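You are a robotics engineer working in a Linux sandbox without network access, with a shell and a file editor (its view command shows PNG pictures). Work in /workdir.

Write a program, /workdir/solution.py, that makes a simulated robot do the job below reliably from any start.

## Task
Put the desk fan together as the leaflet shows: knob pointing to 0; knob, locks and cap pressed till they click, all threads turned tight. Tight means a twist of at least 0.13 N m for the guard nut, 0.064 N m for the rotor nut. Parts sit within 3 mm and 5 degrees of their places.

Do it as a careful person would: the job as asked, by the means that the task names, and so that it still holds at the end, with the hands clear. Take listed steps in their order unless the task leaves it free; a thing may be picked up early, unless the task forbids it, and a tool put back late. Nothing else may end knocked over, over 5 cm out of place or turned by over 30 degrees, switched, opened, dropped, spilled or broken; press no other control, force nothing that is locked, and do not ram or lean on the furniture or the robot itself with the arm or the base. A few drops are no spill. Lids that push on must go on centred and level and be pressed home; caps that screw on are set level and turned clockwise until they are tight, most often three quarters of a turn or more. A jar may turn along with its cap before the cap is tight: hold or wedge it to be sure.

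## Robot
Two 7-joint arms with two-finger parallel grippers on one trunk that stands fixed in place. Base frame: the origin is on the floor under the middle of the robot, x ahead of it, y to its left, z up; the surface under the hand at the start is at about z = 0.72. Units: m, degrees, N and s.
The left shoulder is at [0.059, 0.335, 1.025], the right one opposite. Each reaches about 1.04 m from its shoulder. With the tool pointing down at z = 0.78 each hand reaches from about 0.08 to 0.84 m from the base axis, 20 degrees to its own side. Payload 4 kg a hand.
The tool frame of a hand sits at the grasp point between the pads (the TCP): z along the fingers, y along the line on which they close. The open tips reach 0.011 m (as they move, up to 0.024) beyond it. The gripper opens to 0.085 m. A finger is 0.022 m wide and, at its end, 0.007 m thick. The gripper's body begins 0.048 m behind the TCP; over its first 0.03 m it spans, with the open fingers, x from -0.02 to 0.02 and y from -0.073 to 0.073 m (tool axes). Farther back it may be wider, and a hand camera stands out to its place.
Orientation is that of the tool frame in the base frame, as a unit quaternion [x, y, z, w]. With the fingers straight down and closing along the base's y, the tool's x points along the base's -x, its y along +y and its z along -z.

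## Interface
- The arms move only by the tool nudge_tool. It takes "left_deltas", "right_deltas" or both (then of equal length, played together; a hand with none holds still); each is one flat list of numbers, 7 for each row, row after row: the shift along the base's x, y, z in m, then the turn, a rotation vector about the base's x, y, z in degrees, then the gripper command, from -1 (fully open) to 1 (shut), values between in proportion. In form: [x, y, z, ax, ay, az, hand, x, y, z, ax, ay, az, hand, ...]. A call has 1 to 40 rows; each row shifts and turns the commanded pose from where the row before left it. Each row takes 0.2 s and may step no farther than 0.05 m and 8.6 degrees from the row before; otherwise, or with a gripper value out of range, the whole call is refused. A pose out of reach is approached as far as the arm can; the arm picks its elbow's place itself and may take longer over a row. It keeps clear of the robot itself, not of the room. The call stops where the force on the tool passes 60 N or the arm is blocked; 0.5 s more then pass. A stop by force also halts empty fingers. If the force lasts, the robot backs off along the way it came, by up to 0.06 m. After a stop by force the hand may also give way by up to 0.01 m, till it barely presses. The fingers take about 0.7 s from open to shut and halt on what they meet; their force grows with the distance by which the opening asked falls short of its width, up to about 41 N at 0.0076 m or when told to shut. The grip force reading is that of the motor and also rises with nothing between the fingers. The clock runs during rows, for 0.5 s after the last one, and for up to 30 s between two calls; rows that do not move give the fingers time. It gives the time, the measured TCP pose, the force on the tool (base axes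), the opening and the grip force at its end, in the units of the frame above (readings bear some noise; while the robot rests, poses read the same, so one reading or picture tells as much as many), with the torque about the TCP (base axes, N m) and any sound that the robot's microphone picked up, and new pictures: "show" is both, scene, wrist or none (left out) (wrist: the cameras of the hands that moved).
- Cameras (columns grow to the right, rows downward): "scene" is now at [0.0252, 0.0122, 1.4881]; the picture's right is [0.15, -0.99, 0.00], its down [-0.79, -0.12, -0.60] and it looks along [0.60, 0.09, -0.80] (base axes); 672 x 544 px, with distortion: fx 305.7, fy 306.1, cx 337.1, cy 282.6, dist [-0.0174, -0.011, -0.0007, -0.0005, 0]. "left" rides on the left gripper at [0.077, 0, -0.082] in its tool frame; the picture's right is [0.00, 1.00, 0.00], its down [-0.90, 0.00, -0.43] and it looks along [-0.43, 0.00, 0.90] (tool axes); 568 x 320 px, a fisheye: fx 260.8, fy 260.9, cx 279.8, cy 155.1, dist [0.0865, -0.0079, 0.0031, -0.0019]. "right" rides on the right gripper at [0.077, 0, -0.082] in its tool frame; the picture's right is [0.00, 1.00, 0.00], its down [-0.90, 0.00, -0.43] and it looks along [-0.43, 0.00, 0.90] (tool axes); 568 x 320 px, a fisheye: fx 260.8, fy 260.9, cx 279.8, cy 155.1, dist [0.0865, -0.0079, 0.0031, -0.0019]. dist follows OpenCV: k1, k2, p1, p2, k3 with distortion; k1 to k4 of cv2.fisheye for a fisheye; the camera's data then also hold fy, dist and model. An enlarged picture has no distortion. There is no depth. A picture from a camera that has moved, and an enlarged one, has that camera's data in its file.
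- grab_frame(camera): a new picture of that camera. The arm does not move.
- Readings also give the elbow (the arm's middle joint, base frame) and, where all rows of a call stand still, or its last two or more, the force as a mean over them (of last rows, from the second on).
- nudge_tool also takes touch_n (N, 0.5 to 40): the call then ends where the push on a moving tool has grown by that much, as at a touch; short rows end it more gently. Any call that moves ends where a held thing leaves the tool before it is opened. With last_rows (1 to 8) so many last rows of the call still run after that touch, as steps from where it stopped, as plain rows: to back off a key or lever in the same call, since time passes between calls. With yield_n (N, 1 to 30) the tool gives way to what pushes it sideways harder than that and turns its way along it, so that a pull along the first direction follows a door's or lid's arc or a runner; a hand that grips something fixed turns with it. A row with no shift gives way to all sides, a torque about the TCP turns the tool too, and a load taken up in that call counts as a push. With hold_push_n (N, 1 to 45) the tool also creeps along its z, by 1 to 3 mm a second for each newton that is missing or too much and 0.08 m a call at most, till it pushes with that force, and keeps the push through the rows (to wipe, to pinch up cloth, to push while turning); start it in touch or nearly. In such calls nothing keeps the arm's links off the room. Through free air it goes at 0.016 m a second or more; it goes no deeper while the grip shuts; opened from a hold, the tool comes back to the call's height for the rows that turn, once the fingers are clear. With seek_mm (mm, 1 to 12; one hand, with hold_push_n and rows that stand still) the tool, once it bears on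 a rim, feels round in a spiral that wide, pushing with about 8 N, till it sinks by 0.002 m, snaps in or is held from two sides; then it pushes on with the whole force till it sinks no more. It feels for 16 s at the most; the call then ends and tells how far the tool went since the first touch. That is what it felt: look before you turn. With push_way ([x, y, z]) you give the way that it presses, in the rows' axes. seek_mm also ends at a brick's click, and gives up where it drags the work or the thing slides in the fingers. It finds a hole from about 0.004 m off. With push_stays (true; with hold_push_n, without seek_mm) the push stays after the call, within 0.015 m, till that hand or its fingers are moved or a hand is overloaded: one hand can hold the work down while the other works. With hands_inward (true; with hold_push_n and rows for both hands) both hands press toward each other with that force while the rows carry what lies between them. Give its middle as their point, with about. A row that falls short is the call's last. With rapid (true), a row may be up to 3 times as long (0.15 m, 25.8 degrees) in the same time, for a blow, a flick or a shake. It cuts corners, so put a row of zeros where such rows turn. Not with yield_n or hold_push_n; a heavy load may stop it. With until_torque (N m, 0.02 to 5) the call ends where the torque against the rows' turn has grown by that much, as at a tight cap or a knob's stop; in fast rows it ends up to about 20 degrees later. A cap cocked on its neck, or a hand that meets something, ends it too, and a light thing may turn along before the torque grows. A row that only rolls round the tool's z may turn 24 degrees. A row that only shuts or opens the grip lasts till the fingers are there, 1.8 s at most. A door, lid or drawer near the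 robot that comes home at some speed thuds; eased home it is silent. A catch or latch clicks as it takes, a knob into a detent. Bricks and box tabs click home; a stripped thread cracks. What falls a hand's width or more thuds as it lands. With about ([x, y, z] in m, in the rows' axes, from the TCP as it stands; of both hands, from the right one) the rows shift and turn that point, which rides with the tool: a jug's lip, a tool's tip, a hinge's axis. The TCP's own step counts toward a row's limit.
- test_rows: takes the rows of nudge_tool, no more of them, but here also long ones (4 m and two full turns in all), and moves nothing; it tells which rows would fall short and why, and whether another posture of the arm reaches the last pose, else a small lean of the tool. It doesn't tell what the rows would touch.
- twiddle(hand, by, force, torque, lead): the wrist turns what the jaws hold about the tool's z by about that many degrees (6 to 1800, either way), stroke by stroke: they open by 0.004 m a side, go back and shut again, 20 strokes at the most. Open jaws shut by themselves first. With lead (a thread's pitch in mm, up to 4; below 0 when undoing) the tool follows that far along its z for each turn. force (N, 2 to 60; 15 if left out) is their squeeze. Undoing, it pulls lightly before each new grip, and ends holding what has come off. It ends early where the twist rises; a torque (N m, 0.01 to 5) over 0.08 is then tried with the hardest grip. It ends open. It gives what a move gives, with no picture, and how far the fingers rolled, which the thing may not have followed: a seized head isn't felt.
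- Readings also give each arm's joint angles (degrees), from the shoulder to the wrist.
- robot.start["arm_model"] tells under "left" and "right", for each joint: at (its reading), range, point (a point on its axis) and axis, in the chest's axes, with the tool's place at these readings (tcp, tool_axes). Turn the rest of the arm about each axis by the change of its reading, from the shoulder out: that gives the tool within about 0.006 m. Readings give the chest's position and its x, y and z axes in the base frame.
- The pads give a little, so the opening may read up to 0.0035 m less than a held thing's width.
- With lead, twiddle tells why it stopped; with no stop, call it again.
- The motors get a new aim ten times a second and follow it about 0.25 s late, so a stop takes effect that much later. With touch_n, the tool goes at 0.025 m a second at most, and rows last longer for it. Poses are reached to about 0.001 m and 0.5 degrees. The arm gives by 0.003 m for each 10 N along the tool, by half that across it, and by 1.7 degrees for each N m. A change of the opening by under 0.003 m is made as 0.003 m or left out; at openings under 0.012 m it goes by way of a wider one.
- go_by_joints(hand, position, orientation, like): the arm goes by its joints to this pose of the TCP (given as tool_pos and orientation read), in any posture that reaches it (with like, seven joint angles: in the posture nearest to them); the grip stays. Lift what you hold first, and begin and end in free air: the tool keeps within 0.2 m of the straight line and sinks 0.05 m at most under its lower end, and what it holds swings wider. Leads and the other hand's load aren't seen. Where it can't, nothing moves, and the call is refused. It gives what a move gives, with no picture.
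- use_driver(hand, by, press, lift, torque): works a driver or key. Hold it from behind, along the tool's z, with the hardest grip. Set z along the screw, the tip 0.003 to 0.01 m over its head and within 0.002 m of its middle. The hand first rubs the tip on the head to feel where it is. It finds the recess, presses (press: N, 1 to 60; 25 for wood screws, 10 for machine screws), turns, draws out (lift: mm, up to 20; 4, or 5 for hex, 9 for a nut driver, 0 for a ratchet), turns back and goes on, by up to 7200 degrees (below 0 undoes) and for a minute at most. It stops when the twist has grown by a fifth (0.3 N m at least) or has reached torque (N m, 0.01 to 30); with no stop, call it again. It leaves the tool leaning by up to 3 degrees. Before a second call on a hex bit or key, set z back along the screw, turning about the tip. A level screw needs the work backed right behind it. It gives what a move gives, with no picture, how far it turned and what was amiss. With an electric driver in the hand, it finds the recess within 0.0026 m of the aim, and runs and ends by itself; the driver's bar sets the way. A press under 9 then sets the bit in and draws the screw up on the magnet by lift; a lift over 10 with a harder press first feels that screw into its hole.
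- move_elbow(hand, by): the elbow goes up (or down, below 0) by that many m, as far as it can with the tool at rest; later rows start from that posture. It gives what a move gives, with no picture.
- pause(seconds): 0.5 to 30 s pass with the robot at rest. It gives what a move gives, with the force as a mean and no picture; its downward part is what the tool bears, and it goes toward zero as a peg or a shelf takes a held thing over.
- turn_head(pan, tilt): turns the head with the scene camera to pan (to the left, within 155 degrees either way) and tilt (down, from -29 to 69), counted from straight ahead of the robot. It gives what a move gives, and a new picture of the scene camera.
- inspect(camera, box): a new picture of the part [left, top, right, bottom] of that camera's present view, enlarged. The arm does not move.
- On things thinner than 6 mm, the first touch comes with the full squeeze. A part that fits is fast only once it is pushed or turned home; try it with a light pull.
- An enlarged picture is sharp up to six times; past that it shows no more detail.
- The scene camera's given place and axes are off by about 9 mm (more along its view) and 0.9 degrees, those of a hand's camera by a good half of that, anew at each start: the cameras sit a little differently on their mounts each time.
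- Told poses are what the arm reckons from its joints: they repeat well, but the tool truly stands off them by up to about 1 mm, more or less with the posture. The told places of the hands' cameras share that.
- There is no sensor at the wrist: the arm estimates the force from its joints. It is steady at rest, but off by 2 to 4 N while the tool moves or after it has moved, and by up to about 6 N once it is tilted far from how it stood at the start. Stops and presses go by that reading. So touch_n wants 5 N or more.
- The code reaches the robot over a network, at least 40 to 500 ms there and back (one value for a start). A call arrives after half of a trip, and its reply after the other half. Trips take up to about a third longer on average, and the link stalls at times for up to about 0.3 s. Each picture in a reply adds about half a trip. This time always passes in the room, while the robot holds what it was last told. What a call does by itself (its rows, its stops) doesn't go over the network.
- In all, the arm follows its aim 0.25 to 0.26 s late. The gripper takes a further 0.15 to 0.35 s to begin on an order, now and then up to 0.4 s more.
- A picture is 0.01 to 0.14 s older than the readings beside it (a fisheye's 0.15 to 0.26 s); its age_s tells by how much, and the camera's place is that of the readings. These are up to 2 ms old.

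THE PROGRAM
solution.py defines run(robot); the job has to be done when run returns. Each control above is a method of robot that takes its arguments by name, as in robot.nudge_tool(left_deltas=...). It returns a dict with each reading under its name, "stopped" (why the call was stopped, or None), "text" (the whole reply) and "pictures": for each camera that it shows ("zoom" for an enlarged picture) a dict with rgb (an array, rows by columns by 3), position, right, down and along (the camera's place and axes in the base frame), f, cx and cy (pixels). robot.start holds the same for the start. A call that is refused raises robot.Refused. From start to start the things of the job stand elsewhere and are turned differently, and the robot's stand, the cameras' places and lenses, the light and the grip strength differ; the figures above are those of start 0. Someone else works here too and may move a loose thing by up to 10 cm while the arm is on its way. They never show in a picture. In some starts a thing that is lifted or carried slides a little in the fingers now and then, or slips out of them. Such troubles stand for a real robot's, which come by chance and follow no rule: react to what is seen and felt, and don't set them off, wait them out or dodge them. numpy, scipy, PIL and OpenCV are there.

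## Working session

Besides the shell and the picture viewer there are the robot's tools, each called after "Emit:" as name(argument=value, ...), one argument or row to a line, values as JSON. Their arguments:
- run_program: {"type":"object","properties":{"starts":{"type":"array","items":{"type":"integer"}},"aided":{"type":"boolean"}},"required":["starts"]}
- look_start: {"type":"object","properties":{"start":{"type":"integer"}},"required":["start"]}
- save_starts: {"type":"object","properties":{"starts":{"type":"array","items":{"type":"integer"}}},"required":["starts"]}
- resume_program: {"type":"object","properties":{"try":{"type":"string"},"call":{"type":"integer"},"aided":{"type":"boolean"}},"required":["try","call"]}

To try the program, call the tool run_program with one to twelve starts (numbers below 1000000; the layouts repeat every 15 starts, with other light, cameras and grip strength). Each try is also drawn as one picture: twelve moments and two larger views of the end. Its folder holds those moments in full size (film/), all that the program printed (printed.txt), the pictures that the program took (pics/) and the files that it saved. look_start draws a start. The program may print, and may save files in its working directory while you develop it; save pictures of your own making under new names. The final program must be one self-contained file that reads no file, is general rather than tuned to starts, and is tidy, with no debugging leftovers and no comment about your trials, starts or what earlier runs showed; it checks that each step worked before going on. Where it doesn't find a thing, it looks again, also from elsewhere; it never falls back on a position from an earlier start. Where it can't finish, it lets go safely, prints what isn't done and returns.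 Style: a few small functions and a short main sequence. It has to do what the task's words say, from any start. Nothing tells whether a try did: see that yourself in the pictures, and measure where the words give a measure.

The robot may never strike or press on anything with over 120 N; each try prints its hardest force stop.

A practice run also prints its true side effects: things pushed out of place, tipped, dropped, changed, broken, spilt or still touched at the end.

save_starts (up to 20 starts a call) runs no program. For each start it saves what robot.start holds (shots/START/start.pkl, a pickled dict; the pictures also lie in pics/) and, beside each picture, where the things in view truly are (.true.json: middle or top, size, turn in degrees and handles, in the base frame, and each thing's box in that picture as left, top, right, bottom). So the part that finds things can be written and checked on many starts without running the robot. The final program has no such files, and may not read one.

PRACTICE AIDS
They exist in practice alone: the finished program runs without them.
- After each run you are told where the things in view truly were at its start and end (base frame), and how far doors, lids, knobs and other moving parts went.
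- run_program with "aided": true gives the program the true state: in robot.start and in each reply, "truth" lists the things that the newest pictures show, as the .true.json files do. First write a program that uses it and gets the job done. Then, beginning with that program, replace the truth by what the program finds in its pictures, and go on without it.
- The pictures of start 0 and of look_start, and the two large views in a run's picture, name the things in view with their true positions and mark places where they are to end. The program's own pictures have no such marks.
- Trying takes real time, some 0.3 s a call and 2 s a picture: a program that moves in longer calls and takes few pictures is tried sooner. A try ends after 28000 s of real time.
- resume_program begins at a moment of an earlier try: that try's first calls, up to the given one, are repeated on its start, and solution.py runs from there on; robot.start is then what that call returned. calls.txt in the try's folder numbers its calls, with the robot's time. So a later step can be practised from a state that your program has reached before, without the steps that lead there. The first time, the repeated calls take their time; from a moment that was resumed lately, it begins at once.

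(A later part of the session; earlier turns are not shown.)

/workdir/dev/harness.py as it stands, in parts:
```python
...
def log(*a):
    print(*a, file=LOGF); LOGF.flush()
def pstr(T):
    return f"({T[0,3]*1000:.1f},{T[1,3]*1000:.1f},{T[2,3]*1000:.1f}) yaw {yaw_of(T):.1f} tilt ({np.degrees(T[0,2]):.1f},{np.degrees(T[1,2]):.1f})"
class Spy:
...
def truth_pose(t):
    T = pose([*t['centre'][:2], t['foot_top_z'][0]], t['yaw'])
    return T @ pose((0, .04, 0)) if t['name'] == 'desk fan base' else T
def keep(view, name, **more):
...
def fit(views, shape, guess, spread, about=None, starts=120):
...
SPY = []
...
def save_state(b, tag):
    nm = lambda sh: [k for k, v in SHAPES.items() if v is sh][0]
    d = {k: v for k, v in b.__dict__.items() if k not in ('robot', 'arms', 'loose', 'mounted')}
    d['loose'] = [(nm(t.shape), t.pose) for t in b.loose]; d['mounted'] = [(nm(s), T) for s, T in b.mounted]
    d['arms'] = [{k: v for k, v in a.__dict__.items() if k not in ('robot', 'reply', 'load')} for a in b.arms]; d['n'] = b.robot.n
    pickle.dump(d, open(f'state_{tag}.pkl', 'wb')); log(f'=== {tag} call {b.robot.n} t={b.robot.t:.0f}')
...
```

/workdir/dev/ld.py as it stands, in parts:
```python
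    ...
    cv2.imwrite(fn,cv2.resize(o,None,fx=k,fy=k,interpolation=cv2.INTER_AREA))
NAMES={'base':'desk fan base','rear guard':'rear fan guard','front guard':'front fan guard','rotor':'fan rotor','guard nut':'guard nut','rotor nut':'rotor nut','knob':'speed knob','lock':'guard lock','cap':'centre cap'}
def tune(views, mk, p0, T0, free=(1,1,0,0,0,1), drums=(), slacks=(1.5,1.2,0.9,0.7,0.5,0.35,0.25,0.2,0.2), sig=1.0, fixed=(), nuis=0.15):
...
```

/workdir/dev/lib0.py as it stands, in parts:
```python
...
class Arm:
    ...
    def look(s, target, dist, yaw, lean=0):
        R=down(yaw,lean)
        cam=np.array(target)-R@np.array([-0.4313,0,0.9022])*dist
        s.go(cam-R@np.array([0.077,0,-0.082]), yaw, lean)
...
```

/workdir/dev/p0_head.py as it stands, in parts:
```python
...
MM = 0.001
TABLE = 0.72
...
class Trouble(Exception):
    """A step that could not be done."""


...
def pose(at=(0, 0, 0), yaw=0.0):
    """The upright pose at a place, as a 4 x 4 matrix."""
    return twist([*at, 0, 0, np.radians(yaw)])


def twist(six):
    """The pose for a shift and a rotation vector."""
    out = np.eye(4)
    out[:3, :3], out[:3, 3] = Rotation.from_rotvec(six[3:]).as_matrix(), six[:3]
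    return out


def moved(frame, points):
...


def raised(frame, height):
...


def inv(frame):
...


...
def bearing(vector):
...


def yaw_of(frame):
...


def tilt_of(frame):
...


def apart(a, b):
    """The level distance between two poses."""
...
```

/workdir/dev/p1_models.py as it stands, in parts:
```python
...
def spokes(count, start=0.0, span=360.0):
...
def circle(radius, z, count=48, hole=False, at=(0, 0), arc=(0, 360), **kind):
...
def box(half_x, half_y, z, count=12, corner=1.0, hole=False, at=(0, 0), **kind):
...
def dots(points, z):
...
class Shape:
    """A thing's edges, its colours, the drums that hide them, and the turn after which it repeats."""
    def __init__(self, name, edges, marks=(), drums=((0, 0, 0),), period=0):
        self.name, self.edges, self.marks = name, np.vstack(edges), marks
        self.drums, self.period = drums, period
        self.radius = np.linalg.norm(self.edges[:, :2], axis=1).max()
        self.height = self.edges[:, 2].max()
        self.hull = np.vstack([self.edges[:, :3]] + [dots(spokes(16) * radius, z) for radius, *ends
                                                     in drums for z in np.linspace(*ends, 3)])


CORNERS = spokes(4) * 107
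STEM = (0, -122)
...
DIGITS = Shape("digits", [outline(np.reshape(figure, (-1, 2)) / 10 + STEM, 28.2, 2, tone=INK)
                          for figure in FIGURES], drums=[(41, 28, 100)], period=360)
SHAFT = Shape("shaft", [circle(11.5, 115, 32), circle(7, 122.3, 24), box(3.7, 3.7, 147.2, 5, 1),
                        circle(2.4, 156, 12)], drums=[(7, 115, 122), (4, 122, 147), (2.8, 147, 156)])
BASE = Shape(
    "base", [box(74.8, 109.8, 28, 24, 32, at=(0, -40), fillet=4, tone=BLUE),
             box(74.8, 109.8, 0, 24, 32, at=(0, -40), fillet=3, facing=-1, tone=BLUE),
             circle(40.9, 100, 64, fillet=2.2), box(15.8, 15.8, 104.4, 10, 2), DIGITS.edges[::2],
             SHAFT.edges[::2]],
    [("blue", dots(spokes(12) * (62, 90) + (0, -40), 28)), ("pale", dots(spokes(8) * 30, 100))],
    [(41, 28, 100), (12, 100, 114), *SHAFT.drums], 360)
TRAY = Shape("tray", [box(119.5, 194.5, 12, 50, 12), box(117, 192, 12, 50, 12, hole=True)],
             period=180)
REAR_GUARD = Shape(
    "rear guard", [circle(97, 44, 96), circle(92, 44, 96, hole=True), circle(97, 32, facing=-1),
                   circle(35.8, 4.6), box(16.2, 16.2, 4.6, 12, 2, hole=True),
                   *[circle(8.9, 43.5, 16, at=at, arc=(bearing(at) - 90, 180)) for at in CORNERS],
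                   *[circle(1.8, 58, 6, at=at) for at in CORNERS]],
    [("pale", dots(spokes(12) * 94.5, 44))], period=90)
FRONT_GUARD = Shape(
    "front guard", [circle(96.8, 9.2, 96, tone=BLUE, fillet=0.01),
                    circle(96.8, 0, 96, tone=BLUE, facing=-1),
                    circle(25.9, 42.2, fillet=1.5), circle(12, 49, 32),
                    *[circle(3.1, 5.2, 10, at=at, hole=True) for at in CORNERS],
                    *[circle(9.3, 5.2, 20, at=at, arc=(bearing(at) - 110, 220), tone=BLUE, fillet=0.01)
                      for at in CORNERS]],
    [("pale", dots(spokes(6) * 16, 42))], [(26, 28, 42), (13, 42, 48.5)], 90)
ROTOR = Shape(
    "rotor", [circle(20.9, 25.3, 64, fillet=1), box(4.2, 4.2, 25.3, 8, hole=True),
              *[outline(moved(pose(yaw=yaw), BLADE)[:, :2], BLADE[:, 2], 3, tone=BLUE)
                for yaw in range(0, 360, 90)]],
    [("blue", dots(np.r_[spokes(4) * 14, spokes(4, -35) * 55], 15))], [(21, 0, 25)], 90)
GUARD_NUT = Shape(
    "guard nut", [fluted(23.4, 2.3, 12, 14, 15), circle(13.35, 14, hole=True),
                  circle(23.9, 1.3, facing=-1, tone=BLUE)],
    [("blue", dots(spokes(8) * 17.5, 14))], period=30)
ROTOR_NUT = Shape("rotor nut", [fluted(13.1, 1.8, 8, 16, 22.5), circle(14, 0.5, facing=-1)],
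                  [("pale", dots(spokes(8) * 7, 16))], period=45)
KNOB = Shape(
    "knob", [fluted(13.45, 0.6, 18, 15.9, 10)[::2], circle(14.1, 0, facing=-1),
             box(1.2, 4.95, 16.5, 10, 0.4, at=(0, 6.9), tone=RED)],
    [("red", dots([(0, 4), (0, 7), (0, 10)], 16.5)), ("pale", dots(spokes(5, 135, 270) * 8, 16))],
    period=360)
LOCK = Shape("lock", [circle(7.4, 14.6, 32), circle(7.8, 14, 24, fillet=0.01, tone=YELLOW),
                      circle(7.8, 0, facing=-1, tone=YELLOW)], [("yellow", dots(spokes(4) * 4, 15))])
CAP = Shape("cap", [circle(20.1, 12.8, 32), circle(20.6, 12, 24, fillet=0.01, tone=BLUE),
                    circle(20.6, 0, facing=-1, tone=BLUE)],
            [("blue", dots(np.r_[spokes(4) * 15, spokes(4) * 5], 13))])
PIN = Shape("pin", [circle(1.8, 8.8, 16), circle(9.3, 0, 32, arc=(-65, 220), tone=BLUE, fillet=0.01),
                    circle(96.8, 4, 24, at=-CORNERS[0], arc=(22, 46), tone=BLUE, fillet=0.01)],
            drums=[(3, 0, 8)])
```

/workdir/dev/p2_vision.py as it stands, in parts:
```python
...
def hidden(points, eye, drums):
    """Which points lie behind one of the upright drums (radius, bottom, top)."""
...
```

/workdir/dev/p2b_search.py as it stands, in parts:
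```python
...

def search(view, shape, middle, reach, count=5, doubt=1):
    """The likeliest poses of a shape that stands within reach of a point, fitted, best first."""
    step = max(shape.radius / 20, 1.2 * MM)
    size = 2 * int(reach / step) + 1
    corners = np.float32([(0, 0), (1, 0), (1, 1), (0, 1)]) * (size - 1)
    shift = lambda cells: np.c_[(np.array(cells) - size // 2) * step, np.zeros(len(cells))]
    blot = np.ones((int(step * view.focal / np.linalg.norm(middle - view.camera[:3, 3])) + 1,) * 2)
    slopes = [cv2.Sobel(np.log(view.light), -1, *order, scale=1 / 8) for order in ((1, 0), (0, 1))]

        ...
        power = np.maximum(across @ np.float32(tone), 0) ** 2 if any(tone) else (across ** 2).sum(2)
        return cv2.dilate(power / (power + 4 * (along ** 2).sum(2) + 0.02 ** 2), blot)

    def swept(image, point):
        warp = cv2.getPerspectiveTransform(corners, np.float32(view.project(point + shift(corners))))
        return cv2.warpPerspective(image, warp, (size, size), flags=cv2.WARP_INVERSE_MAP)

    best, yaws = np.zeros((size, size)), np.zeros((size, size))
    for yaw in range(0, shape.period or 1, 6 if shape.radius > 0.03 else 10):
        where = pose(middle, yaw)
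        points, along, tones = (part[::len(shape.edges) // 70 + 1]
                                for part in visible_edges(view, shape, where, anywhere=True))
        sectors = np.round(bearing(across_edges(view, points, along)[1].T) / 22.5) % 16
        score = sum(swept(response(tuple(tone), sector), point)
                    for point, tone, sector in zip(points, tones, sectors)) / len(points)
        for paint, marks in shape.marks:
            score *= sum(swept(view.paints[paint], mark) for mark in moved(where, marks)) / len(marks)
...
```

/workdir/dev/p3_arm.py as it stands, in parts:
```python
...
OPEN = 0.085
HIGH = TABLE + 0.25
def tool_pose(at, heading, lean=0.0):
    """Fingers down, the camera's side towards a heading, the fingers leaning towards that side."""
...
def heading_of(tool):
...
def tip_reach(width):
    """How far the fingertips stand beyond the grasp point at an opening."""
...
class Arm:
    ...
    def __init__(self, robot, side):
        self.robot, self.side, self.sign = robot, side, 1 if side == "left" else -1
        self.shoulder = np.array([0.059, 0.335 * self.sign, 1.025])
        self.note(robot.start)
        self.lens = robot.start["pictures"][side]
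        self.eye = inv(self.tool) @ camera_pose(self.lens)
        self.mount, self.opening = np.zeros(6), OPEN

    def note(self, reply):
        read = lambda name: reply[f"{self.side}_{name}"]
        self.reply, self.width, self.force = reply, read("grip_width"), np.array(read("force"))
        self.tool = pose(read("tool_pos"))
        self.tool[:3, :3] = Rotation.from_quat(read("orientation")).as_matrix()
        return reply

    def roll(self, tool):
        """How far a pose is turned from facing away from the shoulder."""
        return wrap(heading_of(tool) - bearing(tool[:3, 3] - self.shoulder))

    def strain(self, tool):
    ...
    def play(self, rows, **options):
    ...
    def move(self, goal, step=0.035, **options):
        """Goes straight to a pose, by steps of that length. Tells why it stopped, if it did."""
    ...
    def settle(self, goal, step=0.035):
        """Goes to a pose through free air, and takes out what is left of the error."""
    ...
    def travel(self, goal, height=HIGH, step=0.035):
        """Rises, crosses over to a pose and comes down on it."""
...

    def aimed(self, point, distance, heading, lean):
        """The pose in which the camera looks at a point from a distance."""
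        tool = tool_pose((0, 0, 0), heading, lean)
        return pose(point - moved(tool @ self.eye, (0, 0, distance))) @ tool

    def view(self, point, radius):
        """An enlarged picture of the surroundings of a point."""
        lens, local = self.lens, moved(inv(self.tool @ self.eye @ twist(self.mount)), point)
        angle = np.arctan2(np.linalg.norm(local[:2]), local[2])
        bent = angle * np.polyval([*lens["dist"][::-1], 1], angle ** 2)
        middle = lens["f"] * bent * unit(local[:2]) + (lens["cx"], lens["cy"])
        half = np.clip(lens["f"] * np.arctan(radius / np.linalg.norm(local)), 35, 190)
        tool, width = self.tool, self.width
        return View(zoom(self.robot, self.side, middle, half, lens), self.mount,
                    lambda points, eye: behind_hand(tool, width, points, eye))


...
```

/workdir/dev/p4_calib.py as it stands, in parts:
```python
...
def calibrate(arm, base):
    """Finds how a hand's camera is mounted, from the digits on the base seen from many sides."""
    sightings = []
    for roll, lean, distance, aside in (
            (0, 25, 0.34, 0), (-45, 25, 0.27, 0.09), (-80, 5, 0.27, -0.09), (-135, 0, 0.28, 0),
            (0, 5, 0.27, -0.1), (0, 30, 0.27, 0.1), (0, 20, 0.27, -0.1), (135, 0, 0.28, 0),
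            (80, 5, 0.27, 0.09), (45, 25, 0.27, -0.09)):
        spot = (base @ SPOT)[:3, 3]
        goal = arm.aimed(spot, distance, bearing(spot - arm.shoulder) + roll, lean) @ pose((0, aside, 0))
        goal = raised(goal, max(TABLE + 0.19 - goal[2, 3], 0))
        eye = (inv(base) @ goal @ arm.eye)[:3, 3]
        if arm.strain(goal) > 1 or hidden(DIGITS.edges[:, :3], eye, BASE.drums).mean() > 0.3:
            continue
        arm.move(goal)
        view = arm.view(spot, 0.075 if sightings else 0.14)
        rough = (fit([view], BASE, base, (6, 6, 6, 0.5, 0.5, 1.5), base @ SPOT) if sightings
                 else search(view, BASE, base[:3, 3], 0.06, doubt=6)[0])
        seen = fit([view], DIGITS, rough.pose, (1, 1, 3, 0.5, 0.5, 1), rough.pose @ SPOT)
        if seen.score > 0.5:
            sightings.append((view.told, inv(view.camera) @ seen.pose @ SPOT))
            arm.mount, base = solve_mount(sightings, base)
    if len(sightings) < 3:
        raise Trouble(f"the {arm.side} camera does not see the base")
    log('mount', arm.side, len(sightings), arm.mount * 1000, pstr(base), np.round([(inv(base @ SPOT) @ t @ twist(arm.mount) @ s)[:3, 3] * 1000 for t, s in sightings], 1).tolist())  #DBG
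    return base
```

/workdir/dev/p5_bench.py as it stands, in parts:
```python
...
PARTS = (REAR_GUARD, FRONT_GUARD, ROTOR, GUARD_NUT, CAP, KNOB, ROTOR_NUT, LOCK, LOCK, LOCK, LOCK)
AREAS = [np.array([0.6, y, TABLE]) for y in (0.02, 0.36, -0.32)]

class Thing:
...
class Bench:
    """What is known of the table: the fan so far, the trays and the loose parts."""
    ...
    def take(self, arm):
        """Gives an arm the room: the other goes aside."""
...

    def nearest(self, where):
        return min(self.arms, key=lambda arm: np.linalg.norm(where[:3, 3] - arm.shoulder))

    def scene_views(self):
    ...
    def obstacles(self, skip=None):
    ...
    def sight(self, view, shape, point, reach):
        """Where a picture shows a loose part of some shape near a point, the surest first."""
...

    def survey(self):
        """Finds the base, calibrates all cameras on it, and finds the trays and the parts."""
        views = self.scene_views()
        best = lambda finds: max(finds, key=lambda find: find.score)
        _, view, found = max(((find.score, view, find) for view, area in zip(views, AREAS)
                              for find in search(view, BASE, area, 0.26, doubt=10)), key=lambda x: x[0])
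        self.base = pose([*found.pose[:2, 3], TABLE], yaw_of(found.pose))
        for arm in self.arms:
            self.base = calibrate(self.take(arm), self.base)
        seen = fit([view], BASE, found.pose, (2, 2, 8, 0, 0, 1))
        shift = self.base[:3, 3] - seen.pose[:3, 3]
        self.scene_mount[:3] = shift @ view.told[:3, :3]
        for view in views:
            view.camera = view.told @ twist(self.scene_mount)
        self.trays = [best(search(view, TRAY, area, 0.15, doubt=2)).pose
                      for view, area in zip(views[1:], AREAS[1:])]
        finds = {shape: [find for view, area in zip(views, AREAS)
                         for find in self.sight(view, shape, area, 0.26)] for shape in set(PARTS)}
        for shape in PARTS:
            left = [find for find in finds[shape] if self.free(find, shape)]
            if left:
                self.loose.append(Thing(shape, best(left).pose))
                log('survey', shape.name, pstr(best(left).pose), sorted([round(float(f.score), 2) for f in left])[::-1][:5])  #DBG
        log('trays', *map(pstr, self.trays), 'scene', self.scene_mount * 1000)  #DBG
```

View /tmp/m.png

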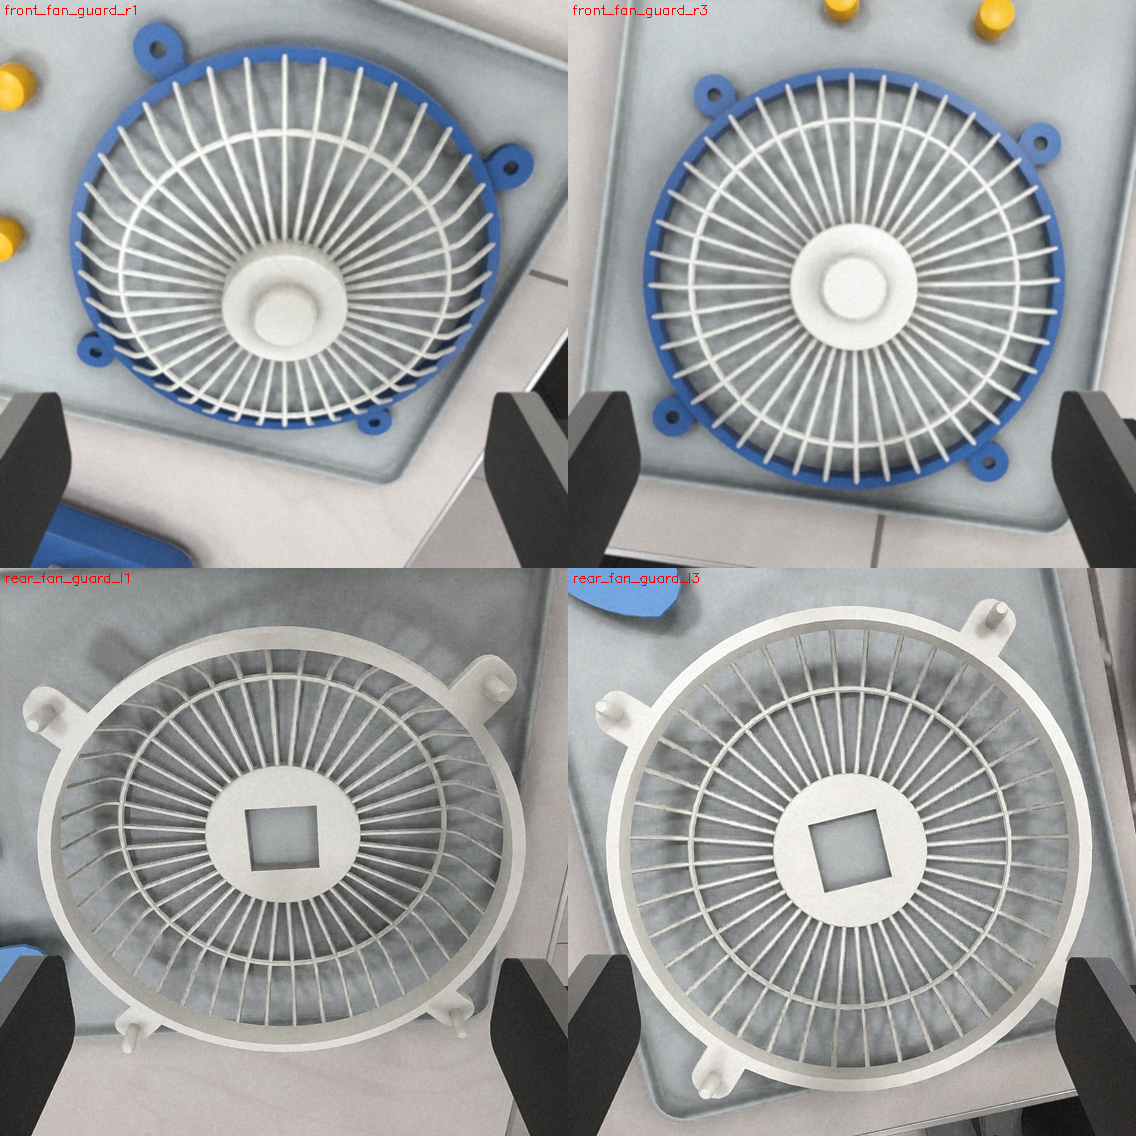

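```bash
cd /workdir/dev; python3 - <<'E'
import re
def sub(fn, a, b, n=1):
    s=open(fn).read(); assert a in s, (fn,a); open(fn,'w').write(s.replace(a,b) if n==0 else s.replace(a,b,n))
sub('p1_models.py','''        self.hull = np.vstack([self.edges[:, :3]] + [dots(spokes(16) * radius, z) for radius, *ends
                                                     in drums for z in np.linspace(*ends, 3)])
''','''        self.middle = (self.edges[:, :3].min(0) + self.edges[:, :3].max(0)) / 2
        self.size = np.linalg.norm(self.edges[:, :3] - self.middle, axis=1).max()
        self.hull = np.vstack([self.edges[:, :3]] + [
            dots(spokes(8 + int(radius)) * radius, z) for radius, *ends in drums for z in ends])
''')
sub('p1_models.py','''BASE = Shape(
    "base",''','''MOTOR = Shape("motor", [circle(40.9, 100, 64, fillet=2.2), box(15.8, 15.8, 104.4, 10, 2),
                        SHAFT.edges[::2]], drums=[(41, 28, 100), (12, 100, 114), *SHAFT.drums])
BASE = Shape(
    "base",''')
sub('p1_models.py','''             circle(40.9, 100, 64, fillet=2.2), box(15.8, 15.8, 104.4, 10, 2), DIGITS.edges[::2],
             SHAFT.edges[::2]],''','''             MOTOR.edges, DIGITS.edges[::2]],''')
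sub('p1_models.py','''    [(41, 28, 100), (12, 100, 114), *SHAFT.drums], 360)''','''    MOTOR.drums, 360)''')
sub('p1_models.py','box(119.5, 194.5, 12, 50, 12), box(117, 192, 12, 50, 12, hole=True)','box(119.5, 194.5, 12, 81, 12), box(117, 192, 12, 80, 12, hole=True)')
sub('p1_models.py','[(26, 28, 42), (13, 42, 48.5)], 90)','[(86, 21, 23), (26, 28, 42), (13, 42, 48.5)], 90)')
sub('p2b_search.py','def search(view, shape, middle, reach, count=5, doubt=1):','def search(view, shape, middle, reach, count=5, doubt=1, turns=None):')
sub('p2b_search.py','for yaw in range(0, shape.period or 1, 6 if shape.radius > 0.03 else 10):','for yaw in turns or range(0, shape.period or 1, 6 if shape.radius > 0.03 else 10):')
sub('p4_calib.py','''else search(view, BASE, base[:3, 3], 0.06, doubt=6)[0])''','''else search(view, BASE, base[:3, 3], 0.07, doubt=6, turns=[yaw_of(base)])[0])''')
sub('p3_arm.py','''        self.note(robot.start)
        self.lens''','''        self.clicks, self.load = 0, None
        self.note(robot.start)
        self.lens''')
sub('p3_arm.py','''        self.tool[:3, :3] = Rotation.from_quat(read("orientation")).as_matrix()
        return reply
''','''        self.tool[:3, :3] = Rotation.from_quat(read("orientation")).as_matrix()
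        self.clicks += any("snap" in line for line in reply["text"].splitlines() if "heard" in line)
        if self.load and self.width < self.load.width * MM - 0.004:
            self.load = None
            raise Trouble("the part slipped out of the fingers")
        return reply
''')
sub('p3_arm.py','''    def aimed(self, point, distance, heading, lean):
        """The pose in which the camera looks at a point from a distance."""
        tool = tool_pose((0, 0, 0), heading, lean)
        return pose(point - moved(tool @ self.eye, (0, 0, distance))) @ tool
''','''    def aimed(self, point, distance, heading, lean):
        """The pose in which the camera looks at a point from a distance."""
        tool = tool_pose((0, 0, 0), heading, lean)
        return pose(point - moved(tool @ self.eye, (0, 0, distance))) @ tool

    def over(self, point, tool):
        """A pose, shifted on its level so that the camera is right above a point."""
        return pose([*(point - (tool @ self.eye)[:3, 3])[:2], 0]) @ tool

    def watch(self, point, distance, leans=(25, 15, 5)):
        """Brings the camera to look at a point, the easiest way."""
        self.opening = OPEN
        goal = min((self.aimed(point, distance, bearing(point - self.shoulder), lean)
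                    for lean in leans), key=self.strain)
        self.travel(raised(goal, max(HIGH - goal[2, 3], 0)))
''')
sub('p3_arm.py','''    def view(self, point, radius):
        """An enlarged picture of the surroundings of a point."""''','''    def look(self, shape, where, margin=0.015):
        return self.view(moved(where, shape.middle), shape.size + margin)

    def view(self, point, radius):
        """An enlarged picture of the surroundings of a point."""''')
s=open('p5_bench.py').read()
i=s.index('    def survey(self):')
s=s[:i]+'''    def missing(self):
        parts = list(PARTS)
        for shape in [shape for shape, _ in self.mounted] + [thing.shape for thing in self.loose]:
            parts.remove(shape)
        return parts

    def overview(self, point, reach=0.13):
        """Looks at the table round a point with a hand's camera, and notes the parts there."""
        point = np.r_[point[:2], TABLE]
        arm = self.take(self.nearest(point))
        arm.watch(point, 0.37)
        view = arm.view(point, 0.25)
        for index, tray in enumerate(self.trays):
            if apart(tray, pose(point)) < 0.15:
                seen = fit([view], TRAY, tray, (6, 6, 0.3, 0, 0, 1))
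                self.trays[index] = seen.pose if seen.score > 0.4 else tray
        self.loose = [thing for thing in self.loose
                      if abs(thing.pose[:2, 3] - point[:2]).max() > reach - 0.02]
        finds = cache(lambda shape: self.sight(view, shape, point, reach))
        for shape in self.missing():
            log('overview', shape.name, [(pstr(f.pose), round(float(f.score), 2)) for f in finds(shape) if self.free(f, shape)][:3])  #DBG
            self.loose += [Thing(shape, find.pose) for find in finds(shape)
                           if find.score > SURE and self.free(find, shape)][:1]

    def locate(self, shape):
        """A loose part of some shape. If none is known, the head and then the hands look for one."""
        def places():
            finds = [find for view, area in zip(self.scene_views(), AREAS)
                     for find in self.sight(view, shape, area, 0.26)]
            yield from (find.pose[:3, 3] for find in sorted(finds, key=lambda f: -f.score)[:2])
            yield from product((0.5, 0.7), (0.45, 0.25, 0.05, -0.15, -0.35))

        search_order = places()
        while shape not in [thing.shape for thing in self.loose]:
            place = next(search_order, None)
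            if place is None:
                raise Lost(f"the {shape.name} is nowhere to be seen")
            self.overview(place)
        return next(thing for thing in self.loose if thing.shape is shape)

    def survey(self):
        """Finds the base, calibrates all cameras on it, and finds the trays and the parts."""
        views = self.scene_views()

        def best(shape):
            return max(((find, view) for view, area in zip(views, AREAS)
                        for find in search(view, shape, area, 0.26, doubt=10)),
                       key=lambda pair: pair[0].score)

        found, view = best(BASE)
        self.base = pose([*found.pose[:2, 3], TABLE], yaw_of(found.pose))
        for arm in self.arms:
            self.base = calibrate(self.take(arm), self.base)
        self.scene_mount[:3] = (self.base - found.pose)[:3, 3] @ view.told[:3, :3]
        for view in views:
            view.camera = view.told @ twist(self.scene_mount)
        for guard in (FRONT_GUARD, REAR_GUARD):
            found, view = best(guard)
            tray = search(view, TRAY, np.r_[found.pose[:2, 3], TABLE], 0.11, doubt=3)[0]
            log('tray', guard.name, pstr(found.pose), found.score, pstr(tray.pose), tray.score)  #DBG
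            self.trays.append(pose([*tray.pose[:2, 3], TABLE], yaw_of(tray.pose)))
            for end in (-0.1, 0.1):
                self.overview(moved(self.trays[-1], (0, end, 0)))
        log('trays', *map(pstr, self.trays), 'scene', self.scene_mount * 1000, 'missing', [s.name for s in self.missing()])  #DBG
'''
s=s.replace('''    def nearest(self, where):
        return min(self.arms, key=lambda arm: np.linalg.norm(where[:3, 3] - arm.shoulder))''','''    def nearest(self, point):
        return min(self.arms, key=lambda arm: np.linalg.norm(point - arm.shoulder))''')
s=s.replace('''AREAS = [''','''SURE = 0.5
AREAS = [''')
open('p5_bench.py','w').write(s)
sub('p0_head.py','''    """A step that could not be done."""
''','''    """An attempt that failed, and that may be repeated."""


class Lost(Exception):
    """Something without which the job cannot go on."""
''')
E
cat > p6_handle.py <<'E'


# ---------------------------------------------------------------- picking a part up

Grip = namedtuple("Grip", "width tips headings leans shifts side", defaults=[(0, 5, -5), 0])
LEANS = (20, 10, 0, 30)
GRIPS = {
    KNOB: Grip(28, 3, range(10, 360, 20), LEANS, (0,)),
    REAR_GUARD: Grip(6.3, 33, range(0, 360, 90), (0, 10, 20), (0,), 94.5),
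    GUARD_NUT: Grip(47, 3, range(0, 360, 15), (0, 10, 20, 30)),
    ROTOR: Grip(42, 13, range(60, 360, 90), LEANS, (0,)),
    ROTOR_NUT: Grip(28, 4, range(0, 360, 45), (0, 10, 20, 30)),
    FRONT_GUARD: Grip(52, 31, range(0, 360, 15), (10, 0, 20), (0,)),
    LOCK: Grip(16, 4, range(0, 360, 15), LEANS),
    CAP: Grip(42, 2.5, range(0, 360, 15), LEANS)}
Plan = namedtuple("Plan", "cost arm hold opening seat")


def holds(grip):
    """The ways to grip a part, as poses of the tool in the part's frame, each with a cost."""
    for heading, lean, shift, side in product(grip.headings, grip.leans, grip.shifts,
                                              {grip.side, -grip.side}):
        height = grip.tips + 11 * np.sin(np.radians(lean))
        tips = pose(yaw=heading) @ tool_pose(np.array([shift, side, height]) * MM, 0, lean)
        yield (tips @ pose((0, 0, -tip_reach(grip.width * MM))),
               0.15 * grip.leans.index(lean) + 0.1 * abs(shift))


def effort(arm, tool):
    strain = max(arm.strain(tool), arm.strain(raised(tool, 0.05)))
    return 2 * strain ** 2 + 20 * max(strain - 0.9, 0) + (arm.roll(tool) / 150) ** 2


def crowding(bench, tool, opening, points):
    room = min(bench.room(raised(tool, height), opening, points) for height in (0, 0.012))
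    return (max(0.004 - room, 0) / 0.002) ** 2


def plan(bench, thing, seats):
    """The arm, the grip and the seat (each given with a cost) by which a part moves most easily."""
    grip, points = GRIPS[thing.shape], bench.obstacles(thing)
    starts = sorted(((cost + effort(arm, thing.pose @ hold), arm, hold)
                     for arm in bench.arms for hold, cost in holds(grip)), key=lambda start: start[0])
    best = Plan(np.inf, *[None] * 4)
    for cost, arm, hold in starts:
        if cost > best.cost:
            break
        extra, opening = min((crowding(bench, thing.pose @ hold, opening, points) + extra, opening)
                             for extra, gap in ((0, 14), (0.4, 8))
                             for opening in [(grip.width + gap) * MM])
        for seat, total in seats:
            tool = bench.base @ seat @ hold
            total += cost + extra + effort(arm, tool)
            if total < best.cost:
                total += crowding(bench, tool, (grip.width + 6) * MM, points)
                best = min(best, Plan(total, arm, hold, opening, seat), key=lambda way: way.cost)
    log(f'plan {thing.shape.name} cost {best.cost:.2f} {best.arm.side} open {best.opening*1000:.0f} lean {180-tilt_of(best.hold):.0f} roll {best.arm.roll(thing.pose @ best.hold):.0f} {best.arm.roll(bench.base @ best.seat @ best.hold):.0f} strain {best.arm.strain(thing.pose @ best.hold):.2f} {best.arm.strain(bench.base @ best.seat @ best.hold):.2f} room {bench.room(thing.pose @ best.hold, best.opening, points)*1000:.1f} {bench.room(bench.base @ best.seat @ best.hold, (grip.width + 6) * MM, points)*1000:.1f} seat yaw {yaw_of(best.seat):.0f}')  #DBG
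    return best


def refit(views, shape, guess, spread):
    """A part's pose from close by, or Trouble where the pictures do not show it there."""
    seen = fit(views, shape, guess, np.multiply(spread, [1] * 5 + [shape.period > 0]))
    if seen.score < 0.4:
        raise Trouble(f"the {shape.name} is not where it was")
    return seen.pose


def in_hand(arm, shape, hold):
    """The grip as the camera sees it: a part may turn or slide in the fingers."""
    part = arm.tool @ inv(hold)
    grasp = pose(moved(arm.tool, (0, 0, 0.015)), heading_of(arm.tool))
    spread = (1, 0.7, 0.7, 3 if shape is REAR_GUARD else 0.5, 2, 5 * (0 < shape.period))
    seen = fit([arm.look(shape, part)], shape, part, spread, grasp)
    if seen.score < 0.35:
        raise Trouble(f"the {shape.name} does not sit well in the fingers")
    return inv(seen.pose) @ arm.tool


def pick(bench, thing, way):
    """Looks at a part from above and between the fingers, grips it and lifts it. Gives the grip."""
    arm, shape, grip = bench.take(way.arm), thing.shape, GRIPS[thing.shape]
    large = shape.radius > 0.03
    arm.opening = way.opening
    above = raised(thing.pose @ way.hold, 0.07)
    arm.travel(above if large else arm.over(thing.pose[:3, 3], above))
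    first = arm.look(shape, thing.pose)
    thing.pose = refit([first], shape, thing.pose, (3, 3, 1, *[0.5 * large] * 2, 4))
    goal = thing.pose @ way.hold
    arm.move(raised(goal, 0.07))
    arm.move(raised(goal, 0.025), 0.01)
    if arm.move(goal, 3 * MM, touch_n=7):
        raise Trouble(f"something is in the way to the {shape.name}")
    arm.settle(goal)
    thing.pose = refit([first, arm.look(shape, thing.pose)], shape, thing.pose,
                       (1, 1, 2, *[0.5 * large] * 2, 1))
    hold = inv(thing.pose) @ arm.tool
    arm.grip(0)
    if abs(arm.width - grip.width * MM) > 0.003:
        raise Trouble(f"the fingers missed the {shape.name}")
    bench.loose.remove(thing)
    arm.load = grip
    arm.move(raised(arm.tool, 0.03), 0.01)
    return in_hand(arm, shape, hold)


# ---------------------------------------------------------------- setting it down

Step = namedtuple("Step", "shape seat landmark frame clear gate rest")


def at(x, y, z, yaw=0):
    return pose(np.array([x, y, z]) * MM, yaw)


def sight_seat(bench, arm, step, hold, seat):
    """Carries a part to where the camera sees past it to its seat. Gives the seat's pose."""
    mark = bench.base @ step.frame
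    target = bench.base @ seat
    above = raised(target, (step.clear + 10) * MM) @ hold
    forward = pose(yaw=heading_of(above))[:3, 0]
    if step.shape is REAR_GUARD:
        goal = arm.over(target[:3, 3], above)
    else:
        back = step.shape.radius + (0.03 if step.shape.radius > 0.03 else step.landmark.size)
        goal = pose(-back * forward) @ above
    top = max(bench.obstacles()[:, 2].max() + 0.02 + hold[2, 3], goal[2, 3])
    arm.travel(goal, top, 0.02)
    hold = in_hand(arm, step.shape, hold)
    view = arm.look(step.landmark, mark)
    hand, load = view.blocked, inv(arm.tool @ inv(hold))
    drum = [(step.shape.radius / MM, 0, step.shape.height / MM)]
    view.blocked = lambda points, eye: hand(points, eye) | hidden(moved(load, points),
                                                                  moved(load, eye), drum)
    seen = fit([view], step.landmark, mark, (2, 2, 0.7, 0, 0, 0.7),
               pose(moved(mark, step.landmark.middle)))
    if seen.score < 0.4:
        raise Trouble("the fan is not where it was")
    return seen.pose @ inv(mark) @ target, hold


def lower(arm, step, hold, target):
    """Lowers a part on its seat. Where it lands too high, it tries beside that place."""
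    for shift in ((0, 0), (1, 0), (-1, 0), (0, 1), (0, -1), (2, 0), (-2, 0)):
        aim = pose(moved(pose(yaw=heading_of(arm.tool)), (*shift, 0)) * MM) @ target
        level = lambda height: raised(aim, height * MM) @ hold
        arm.move(raised(arm.tool, max(level(step.gate + 4)[2, 3] - arm.tool[2, 3], 0)))
        if shift == (0, 0):
            arm.move(level(step.clear + 10), 0.015)
        for height in (step.gate + 7, step.gate + 4, step.gate + 2, -2):
            if arm.move(level(height), 2 * MM, touch_n=6):
                break
        height = (arm.tool @ inv(hold) - target)[2, 3] / MM
        log(f'landed {step.shape.name} {shift} {height:.1f} off {((arm.tool @ inv(hold) - aim)[:2, 3] / MM).round(1)}')  #DBG
        if height < step.rest:
            return
    raise Trouble(f"the {step.shape.name} does not go on")


def release(arm):
    grip, arm.load = arm.load, None
    arm.grip((grip.width + 7) * MM)


def press(bench, step, seat):
    """Presses a part down with the shut fingertips, harder and harder, till it clicks."""
    top = moved(bench.base @ seat, (0, 0, step.shape.height))
    points = bench.obstacles()
    ways = [(arm, tool_pose(top, bearing(top - arm.shoulder) + roll, lean)
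             @ pose((0.01 * (lean > 0), 0, -tip_reach(0))), lean / 40)
            for arm in bench.arms for roll in (0, -40, 40) for lean in (0, 10, 20, 30)]
    arm, tool, _ = min(ways, key=lambda way: effort(*way[:2]) + way[2] + 0.5 * (apart(way[0].tool, way[1]) > 0.1)
                       + crowding(bench, raised(way[1], 0.005), 0, points))
    bench.take(arm).opening = 0
    arm.travel(raised(tool, 0.02), tool[2, 3] + 0.02 if apart(arm.tool, tool) < 0.05 else HIGH)
    arm.grip(0)
    arm.settle(raised(tool, 0.014))
    free, clicks = arm.force[2], arm.clicks
    arm.move(raised(tool, -0.004), 2 * MM, touch_n=6)
    log(f'touch {step.shape.name} {(arm.tool - tool)[2, 3] / MM:.1f}')  #DBG
    for _ in range(20):
        if arm.clicks > clicks or arm.force[2] - free > 50:
            break
        arm.play([[0, 0, -1.2 * MM, 0, 0, 0], [0] * 6])
    log(f'pressed {step.shape.name} {(arm.tool - tool)[2, 3] / MM:.1f} {arm.force[2] - free:.0f} N clicks {arm.clicks - clicks}')  #DBG
    arm.move(raised(arm.tool, 0.035), 0.006)
    return arm.clicks > clicks
E
cat > p7_main.py <<'E'


# ---------------------------------------------------------------- the job

HOME = np.eye(4)
STEPS = [
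    Step(KNOB, at(*STEM, 28.5), DIGITS, HOME, 9.5, 9.5, 5),
    Step(REAR_GUARD, at(0, 0, 100), MOTOR, HOME, 56, 4.4, 6),
    Step(GUARD_NUT, at(0, 0, 104.6), SHAFT, HOME, 52, 10.5, 9),
    Step(ROTOR, at(0, 0, 122.3), SHAFT, HOME, 34, 25, 3),
    Step(ROTOR_NUT, at(0, 0, 147.6), ROTOR, at(0, 0, 122.3), 8.5, 8.5, 7),
    Step(FRONT_GUARD, at(0, 0, 144), REAR_GUARD, at(0, 0, 100), 14, 14, 4),
    *[Step(LOCK, at(*corner, 149.2), PIN, at(*corner, 149.2, 90 * turn), 9, 9, 6)
      for turn, corner in enumerate(CORNERS)],
    Step(CAP, at(0, 0, 186), FRONT_GUARD, at(0, 0, 144), 7, 7, 5)]


def seats(step):
    """The poses in which a part may be set down, each with a cost."""
    if step.shape is KNOB:
        return [(step.seat @ pose(yaw=yaw), 0.6 * (yaw != 0) + abs(yaw) / 100)
                for yaw in range(-120, 121, 20)]
    every = 90 if step.shape.period == 90 else 15
    return [(step.seat @ pose(yaw=yaw), 0) for yaw in range(0, 360, every)]


def put_on(bench, step):
    thing = bench.locate(step.shape)
    way = plan(bench, thing, seats(step))
    arm = way.arm
    hold = pick(bench, thing, way)
    target, hold = sight_seat(bench, arm, step, hold, way.seat)
    lower(arm, step, hold, target)
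    release(arm)
    return arm, way.seat, target
E
cat > e9.py <<'E'
def tr(b, arm, shape, where):
    v = arm.look(shape, where)
    if b.robot.truth: log('TRUE', [(t['name'], t['centre'], t['foot_top_z'], t['yaw'], t.get('tilt')) for t in b.robot.truth if t['name'] in (TNAMES[shape.name], 'desk fan base') and np.linalg.norm(t['centre'][:2] - where[:2, 3]) < 0.2])
    return v
TNAMES={'base':'desk fan base','rear guard':'rear fan guard','front guard':'front fan guard','rotor':'fan rotor','guard nut':'guard nut','rotor nut':'rotor nut','knob':'speed knob','lock':'guard lock','cap':'centre cap'}
def run(robot):
    robot = Spy(robot); SPY.append(robot)
    b = Bench(robot); b.survey(); save_state(b, 'survey')
    for k, step in enumerate(STEPS[:2]):
        for attempt in range(3):
            try:
                arm, seat, target = put_on(b, step)
                break
            except Trouble as e:
                log('TROUBLE', e); print(step.shape.name, e)
                if any(a.load for a in b.arms): return
                for a in b.arms: a.grip(max(a.opening, a.width + 0.01)); a.move(raised(a.tool, max(0, 0.85 - a.tool[2, 3])))
                b.overview(b.locate(step.shape).pose[:3, 3])
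        arm.move(raised(arm.tool, 0.03))
        if step.shape is KNOB: press(b, step, seat)
        b.mounted.append((step.shape, seat))
        arm.watch(target[:3, 3], 0.28)
        f = fit([tr(b, arm, step.shape, target)], step.shape, target, (2, 2, 3, 2, 2, 4))
        log('RESULT', step.shape.name, pstr(inv(target) @ f.pose))
        save_state(b, f's{k}')
E
sed -i "s/    if view.blocked: hand = .*/    hand = None/" harness.py
./b.sh e9.py; python3 -c "
import json;print(json.load(open('/workdir/shots/0/pics/000_scene.true.json'))[0])"
```

```text
Traceback (most recent call last):
  File "<string>", line 2, in <module>
    import json;print(json.load(open('/workdir/shots/0/pics/000_scene.true.json'))[0])
                      ~~~~~~~~~~~~~~~~~~~~~~~~~~~~~~~~~~~~~~~~~~~~~~~~~~~~~~~~~~~~^^^
KeyError: 0
```

```bash
cd /workdir/dev; python3 -c "
import json;d=json.load(open('/workdir/shots/0/pics/000_scene.true.json'));print(d.keys());print([v[0] for v in d.values() if isinstance(v,list)])"; ls /workdir/shots/0/pics
```

```text
dict_keys(['time_s', 'things'])
[{'name': 'desk fan base', 'centre': [0.557, 0.124, 0.798], 'size': [0.15, 0.22, 0.156], 'yaw': -91.0, 'tilt': 0, 'foot_top_z': [0.72, 0.876], 'box': [292, 246, 351, 325]}]
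000_left.json
000_left.png
000_left.true.json
000_right.json
000_right.png
000_right.true.json
000_scene.json
000_scene.png
000_scene.true.json
```

Emit:
run_program(
  starts=[20,3,7],
  aided=true,
)

```text
start 20: the program ran to its end; ended at 262 s after 138 calls; force stops 0; side effects: none; picture: runs/014_start20/film.png
truly, at the start (base frame, m): desk fan base middle [0.585, 0.096, 0.798], turned -32.0 degrees; rear fan guard middle [0.552, 0.37, 0.753], turned -90.0 degrees; fan rotor middle [0.75, 0.405, 0.737], turned -45.0 degrees; front fan guard middle [0.552, -0.17, 0.748], turned -90.0 degrees; speed knob middle [0.771, -0.071, 0.732], turned -45.0 degrees; guard nut middle [0.705, 0.282, 0.731], turned -90.0 degrees; rotor nut middle [0.78, 0.282, 0.732], turned -90.0 degrees; guard lock middle [0.673, -0.093, 0.731], turned -166.0 degrees; guard lock middle [0.756, -0.3, 0.727], turned -129.0 degrees; guard lock middle [0.615, -0.304, 0.727], turned 111.0 degrees; guard lock middle [0.718, -0.133, 0.731], turned -70.0 degrees; centre cap middle [0.796, -0.242, 0.73], turned 153.0 degrees; guard draining tray middle [0.64, -0.17, 0.726], turned -90.0 degrees; rotor draining tray middle [0.64, 0.37, 0.726], turned -90.0 degrees
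truly, at the end (base frame, m): desk fan base middle [0.585, 0.096, 0.798], turned -32.0 degrees; rear fan guard middle [0.606, 0.13, 0.849], turned -122.0 degrees; fan rotor middle [0.75, 0.405, 0.737], turned -45.0 degrees; front fan guard middle [0.552, -0.17, 0.748], turned -90.0 degrees; speed knob middle [0.542, 0.026, 0.757], turned -32.0 degrees; guard nut middle [0.705, 0.282, 0.731], turned -90.0 degrees; rotor nut middle [0.78, 0.282, 0.732], turned -90.0 degrees; guard lock middle [0.673, -0.093, 0.731], turned -166.0 degrees; guard lock middle [0.756, -0.3, 0.727], turned -129.0 degrees; guard lock middle [0.615, -0.304, 0.727], turned 111.0 degrees; guard lock middle [0.718, -0.133, 0.731], turned -70.0 degrees; centre cap middle [0.796, -0.242, 0.73], turned 153.0 degrees; rotor draining tray middle [0.64, 0.37, 0.726], turned -90.0 degrees; cabinet top panel middle [0.534, -0.715, 0.74], turned -94.0 degrees; guard draining tray middle [0.64, -0.17, 0.726], turned -90.0 degrees
truly, parts that move: right orange cabinet door turns from 0 (shut) to 150 (open) degrees: 0 at the start, 0 to 0 on the way, 0 at the end

start 3: the program ran to its end; ended at 141 s after 65 calls; force stops 0; side effects: df knob is still touched; picture: runs/014_start3/film.png
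truly, at the start (base frame, m): desk fan base middle [0.603, 0.0, 0.798], turned 77.0 degrees; rear fan guard middle [0.493, 0.237, 0.753], turned -89.0 degrees; fan rotor middle [0.69, 0.277, 0.737], turned -44.0 degrees; front fan guard middle [0.502, -0.27, 0.748], turned -90.0 degrees; speed knob middle [0.728, -0.194, 0.732], turned -113.0 degrees; guard nut middle [0.648, 0.153, 0.731], turned -89.0 degrees; rotor nut middle [0.723, 0.154, 0.732], turned -89.0 degrees; guard lock middle [0.676, -0.285, 0.731], turned 146.0 degrees; guard lock middle [0.627, -0.246, 0.731], turned -69.0 degrees; guard lock middle [0.629, -0.315, 0.731], turned 8.0 degrees; guard lock middle [0.661, -0.409, 0.727], turned 107.0 degrees; centre cap middle [0.725, -0.31, 0.73], turned -90.0 degrees; rotor draining tray middle [0.581, 0.239, 0.726], turned -89.0 degrees; guard draining tray middle [0.59, -0.27, 0.726], turned -90.0 degrees
truly, at the end (base frame, m): desk fan base middle [0.603, 0.0, 0.798], turned 77.0 degrees; rear fan guard middle [0.493, 0.237, 0.753], turned -89.0 degrees; fan rotor middle [0.69, 0.277, 0.737], turned -44.0 degrees; front fan guard middle [0.502, -0.27, 0.748], turned -90.0 degrees; speed knob middle [0.728, -0.194, 0.763], turned -113.0 degrees; guard nut middle [0.648, 0.153, 0.731], turned -89.0 degrees; rotor nut middle [0.723, 0.154, 0.732], turned -89.0 degrees; guard lock middle [0.676, -0.285, 0.731], turned 146.0 degrees; guard lock middle [0.627, -0.246, 0.731], turned -69.0 degrees; guard lock middle [0.629, -0.315, 0.731], turned 8.0 degrees; guard lock middle [0.661, -0.409, 0.727], turned 107.0 degrees; centre cap middle [0.725, -0.31, 0.73], turned -90.0 degrees; guard draining tray middle [0.59, -0.27, 0.726], turned -90.0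 degrees; desk fan leaflet middle [0.936, -0.181, 0.853], turned -86.0 degrees; screwdriver middle [0.83, -0.469, 0.731], turned 84.0 degrees; right pink door pivot pin middle [0.658, 0.699, 0.866], slid to -0.0 (shut 0.0, open 0.008)
truly, parts that move: right pink door pivot pin slides from 0 (shut) to 8 (open) mm: -0 at the start, -0 to -0 on the way, -0 at the end; right pink door handle screw turns from 0 (shut) to 720 (open) degrees: 0 at the start, 0 to 0 on the way, 0 at the end
knob the knob does not sit well in the fingers

start 7: the program ran to its end; ended at 285 s after 143 calls; force stops 0; side effects: none; picture: runs/014_start7/film.png
truly, at the start (base frame, m): desk fan base middle [0.61, 0.042, 0.798], turned 178.0 degrees; rear fan guard middle [0.541, 0.307, 0.753], turned -90.0 degrees; fan rotor middle [0.739, 0.343, 0.737], turned -45.0 degrees; front fan guard middle [0.578, -0.217, 0.748], turned 2.0 degrees; speed knob middle [0.776, -0.155, 0.732], turned -116.0 degrees; guard nut middle [0.694, 0.22, 0.731], turned -90.0 degrees; rotor nut middle [0.769, 0.22, 0.732], turned -90.0 degrees; guard lock middle [0.7, -0.139, 0.731], turned -90.0 degrees; guard lock middle [0.727, -0.205, 0.731], turned 66.0 degrees; guard lock middle [0.717, -0.351, 0.727], turned -55.0 degrees; guard lock middle [0.7, -0.301, 0.731], turned -90.0 degrees; centre cap middle [0.784, -0.294, 0.73], turned -156.0 degrees; guard draining tray middle [0.64, -0.22, 0.726], turned -90.0 degrees; rotor draining tray middle [0.629, 0.308, 0.726], turned -90.0 degrees
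truly, at the end (base frame, m): desk fan base middle [0.61, 0.042, 0.798], turned 178.0 degrees; rear fan guard middle [0.609, 0.002, 0.849], turned -92.0 degrees; fan rotor middle [0.739, 0.343, 0.737], turned -45.0 degrees; front fan guard middle [0.578, -0.217, 0.748], turned 2.0 degrees; speed knob middle [0.613, 0.124, 0.757], turned 178.0 degrees; guard nut middle [0.694, 0.22, 0.731], turned -90.0 degrees; rotor nut middle [0.769, 0.22, 0.732], turned -90.0 degrees; guard lock middle [0.7, -0.139, 0.731], turned -90.0 degrees; guard lock middle [0.727, -0.205, 0.731], turned 66.0 degrees; guard lock middle [0.717, -0.351, 0.727], turned -55.0 degrees; guard lock middle [0.7, -0.301, 0.731], turned -90.0 degrees; centre cap middle [0.784, -0.294, 0.73], turned -156.0 degrees; guard draining tray middle [0.64, -0.22, 0.726], turned -90.0 degrees; rotor draining tray middle [0.629, 0.308, 0.726], turned -90.0 degrees; cabinet top panel middle [0.534, -0.765, 0.74], turned -94.0 degrees
truly, parts that move: right pink door pivot pin slides from 0 (shut) to 8 (open) mm: -0 at the start, -0 to -0 on the way, -0 at the end; right orange door handle screw turns from 0 (shut) to 720 (open) degrees: 0 at the start, 0 to 0 on the way, 0 at the end; right orange cabinet door turns from 0 (shut) to 150 (open) degrees: 0 at the start, 0 to 0 on the way, 0 at the end
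```

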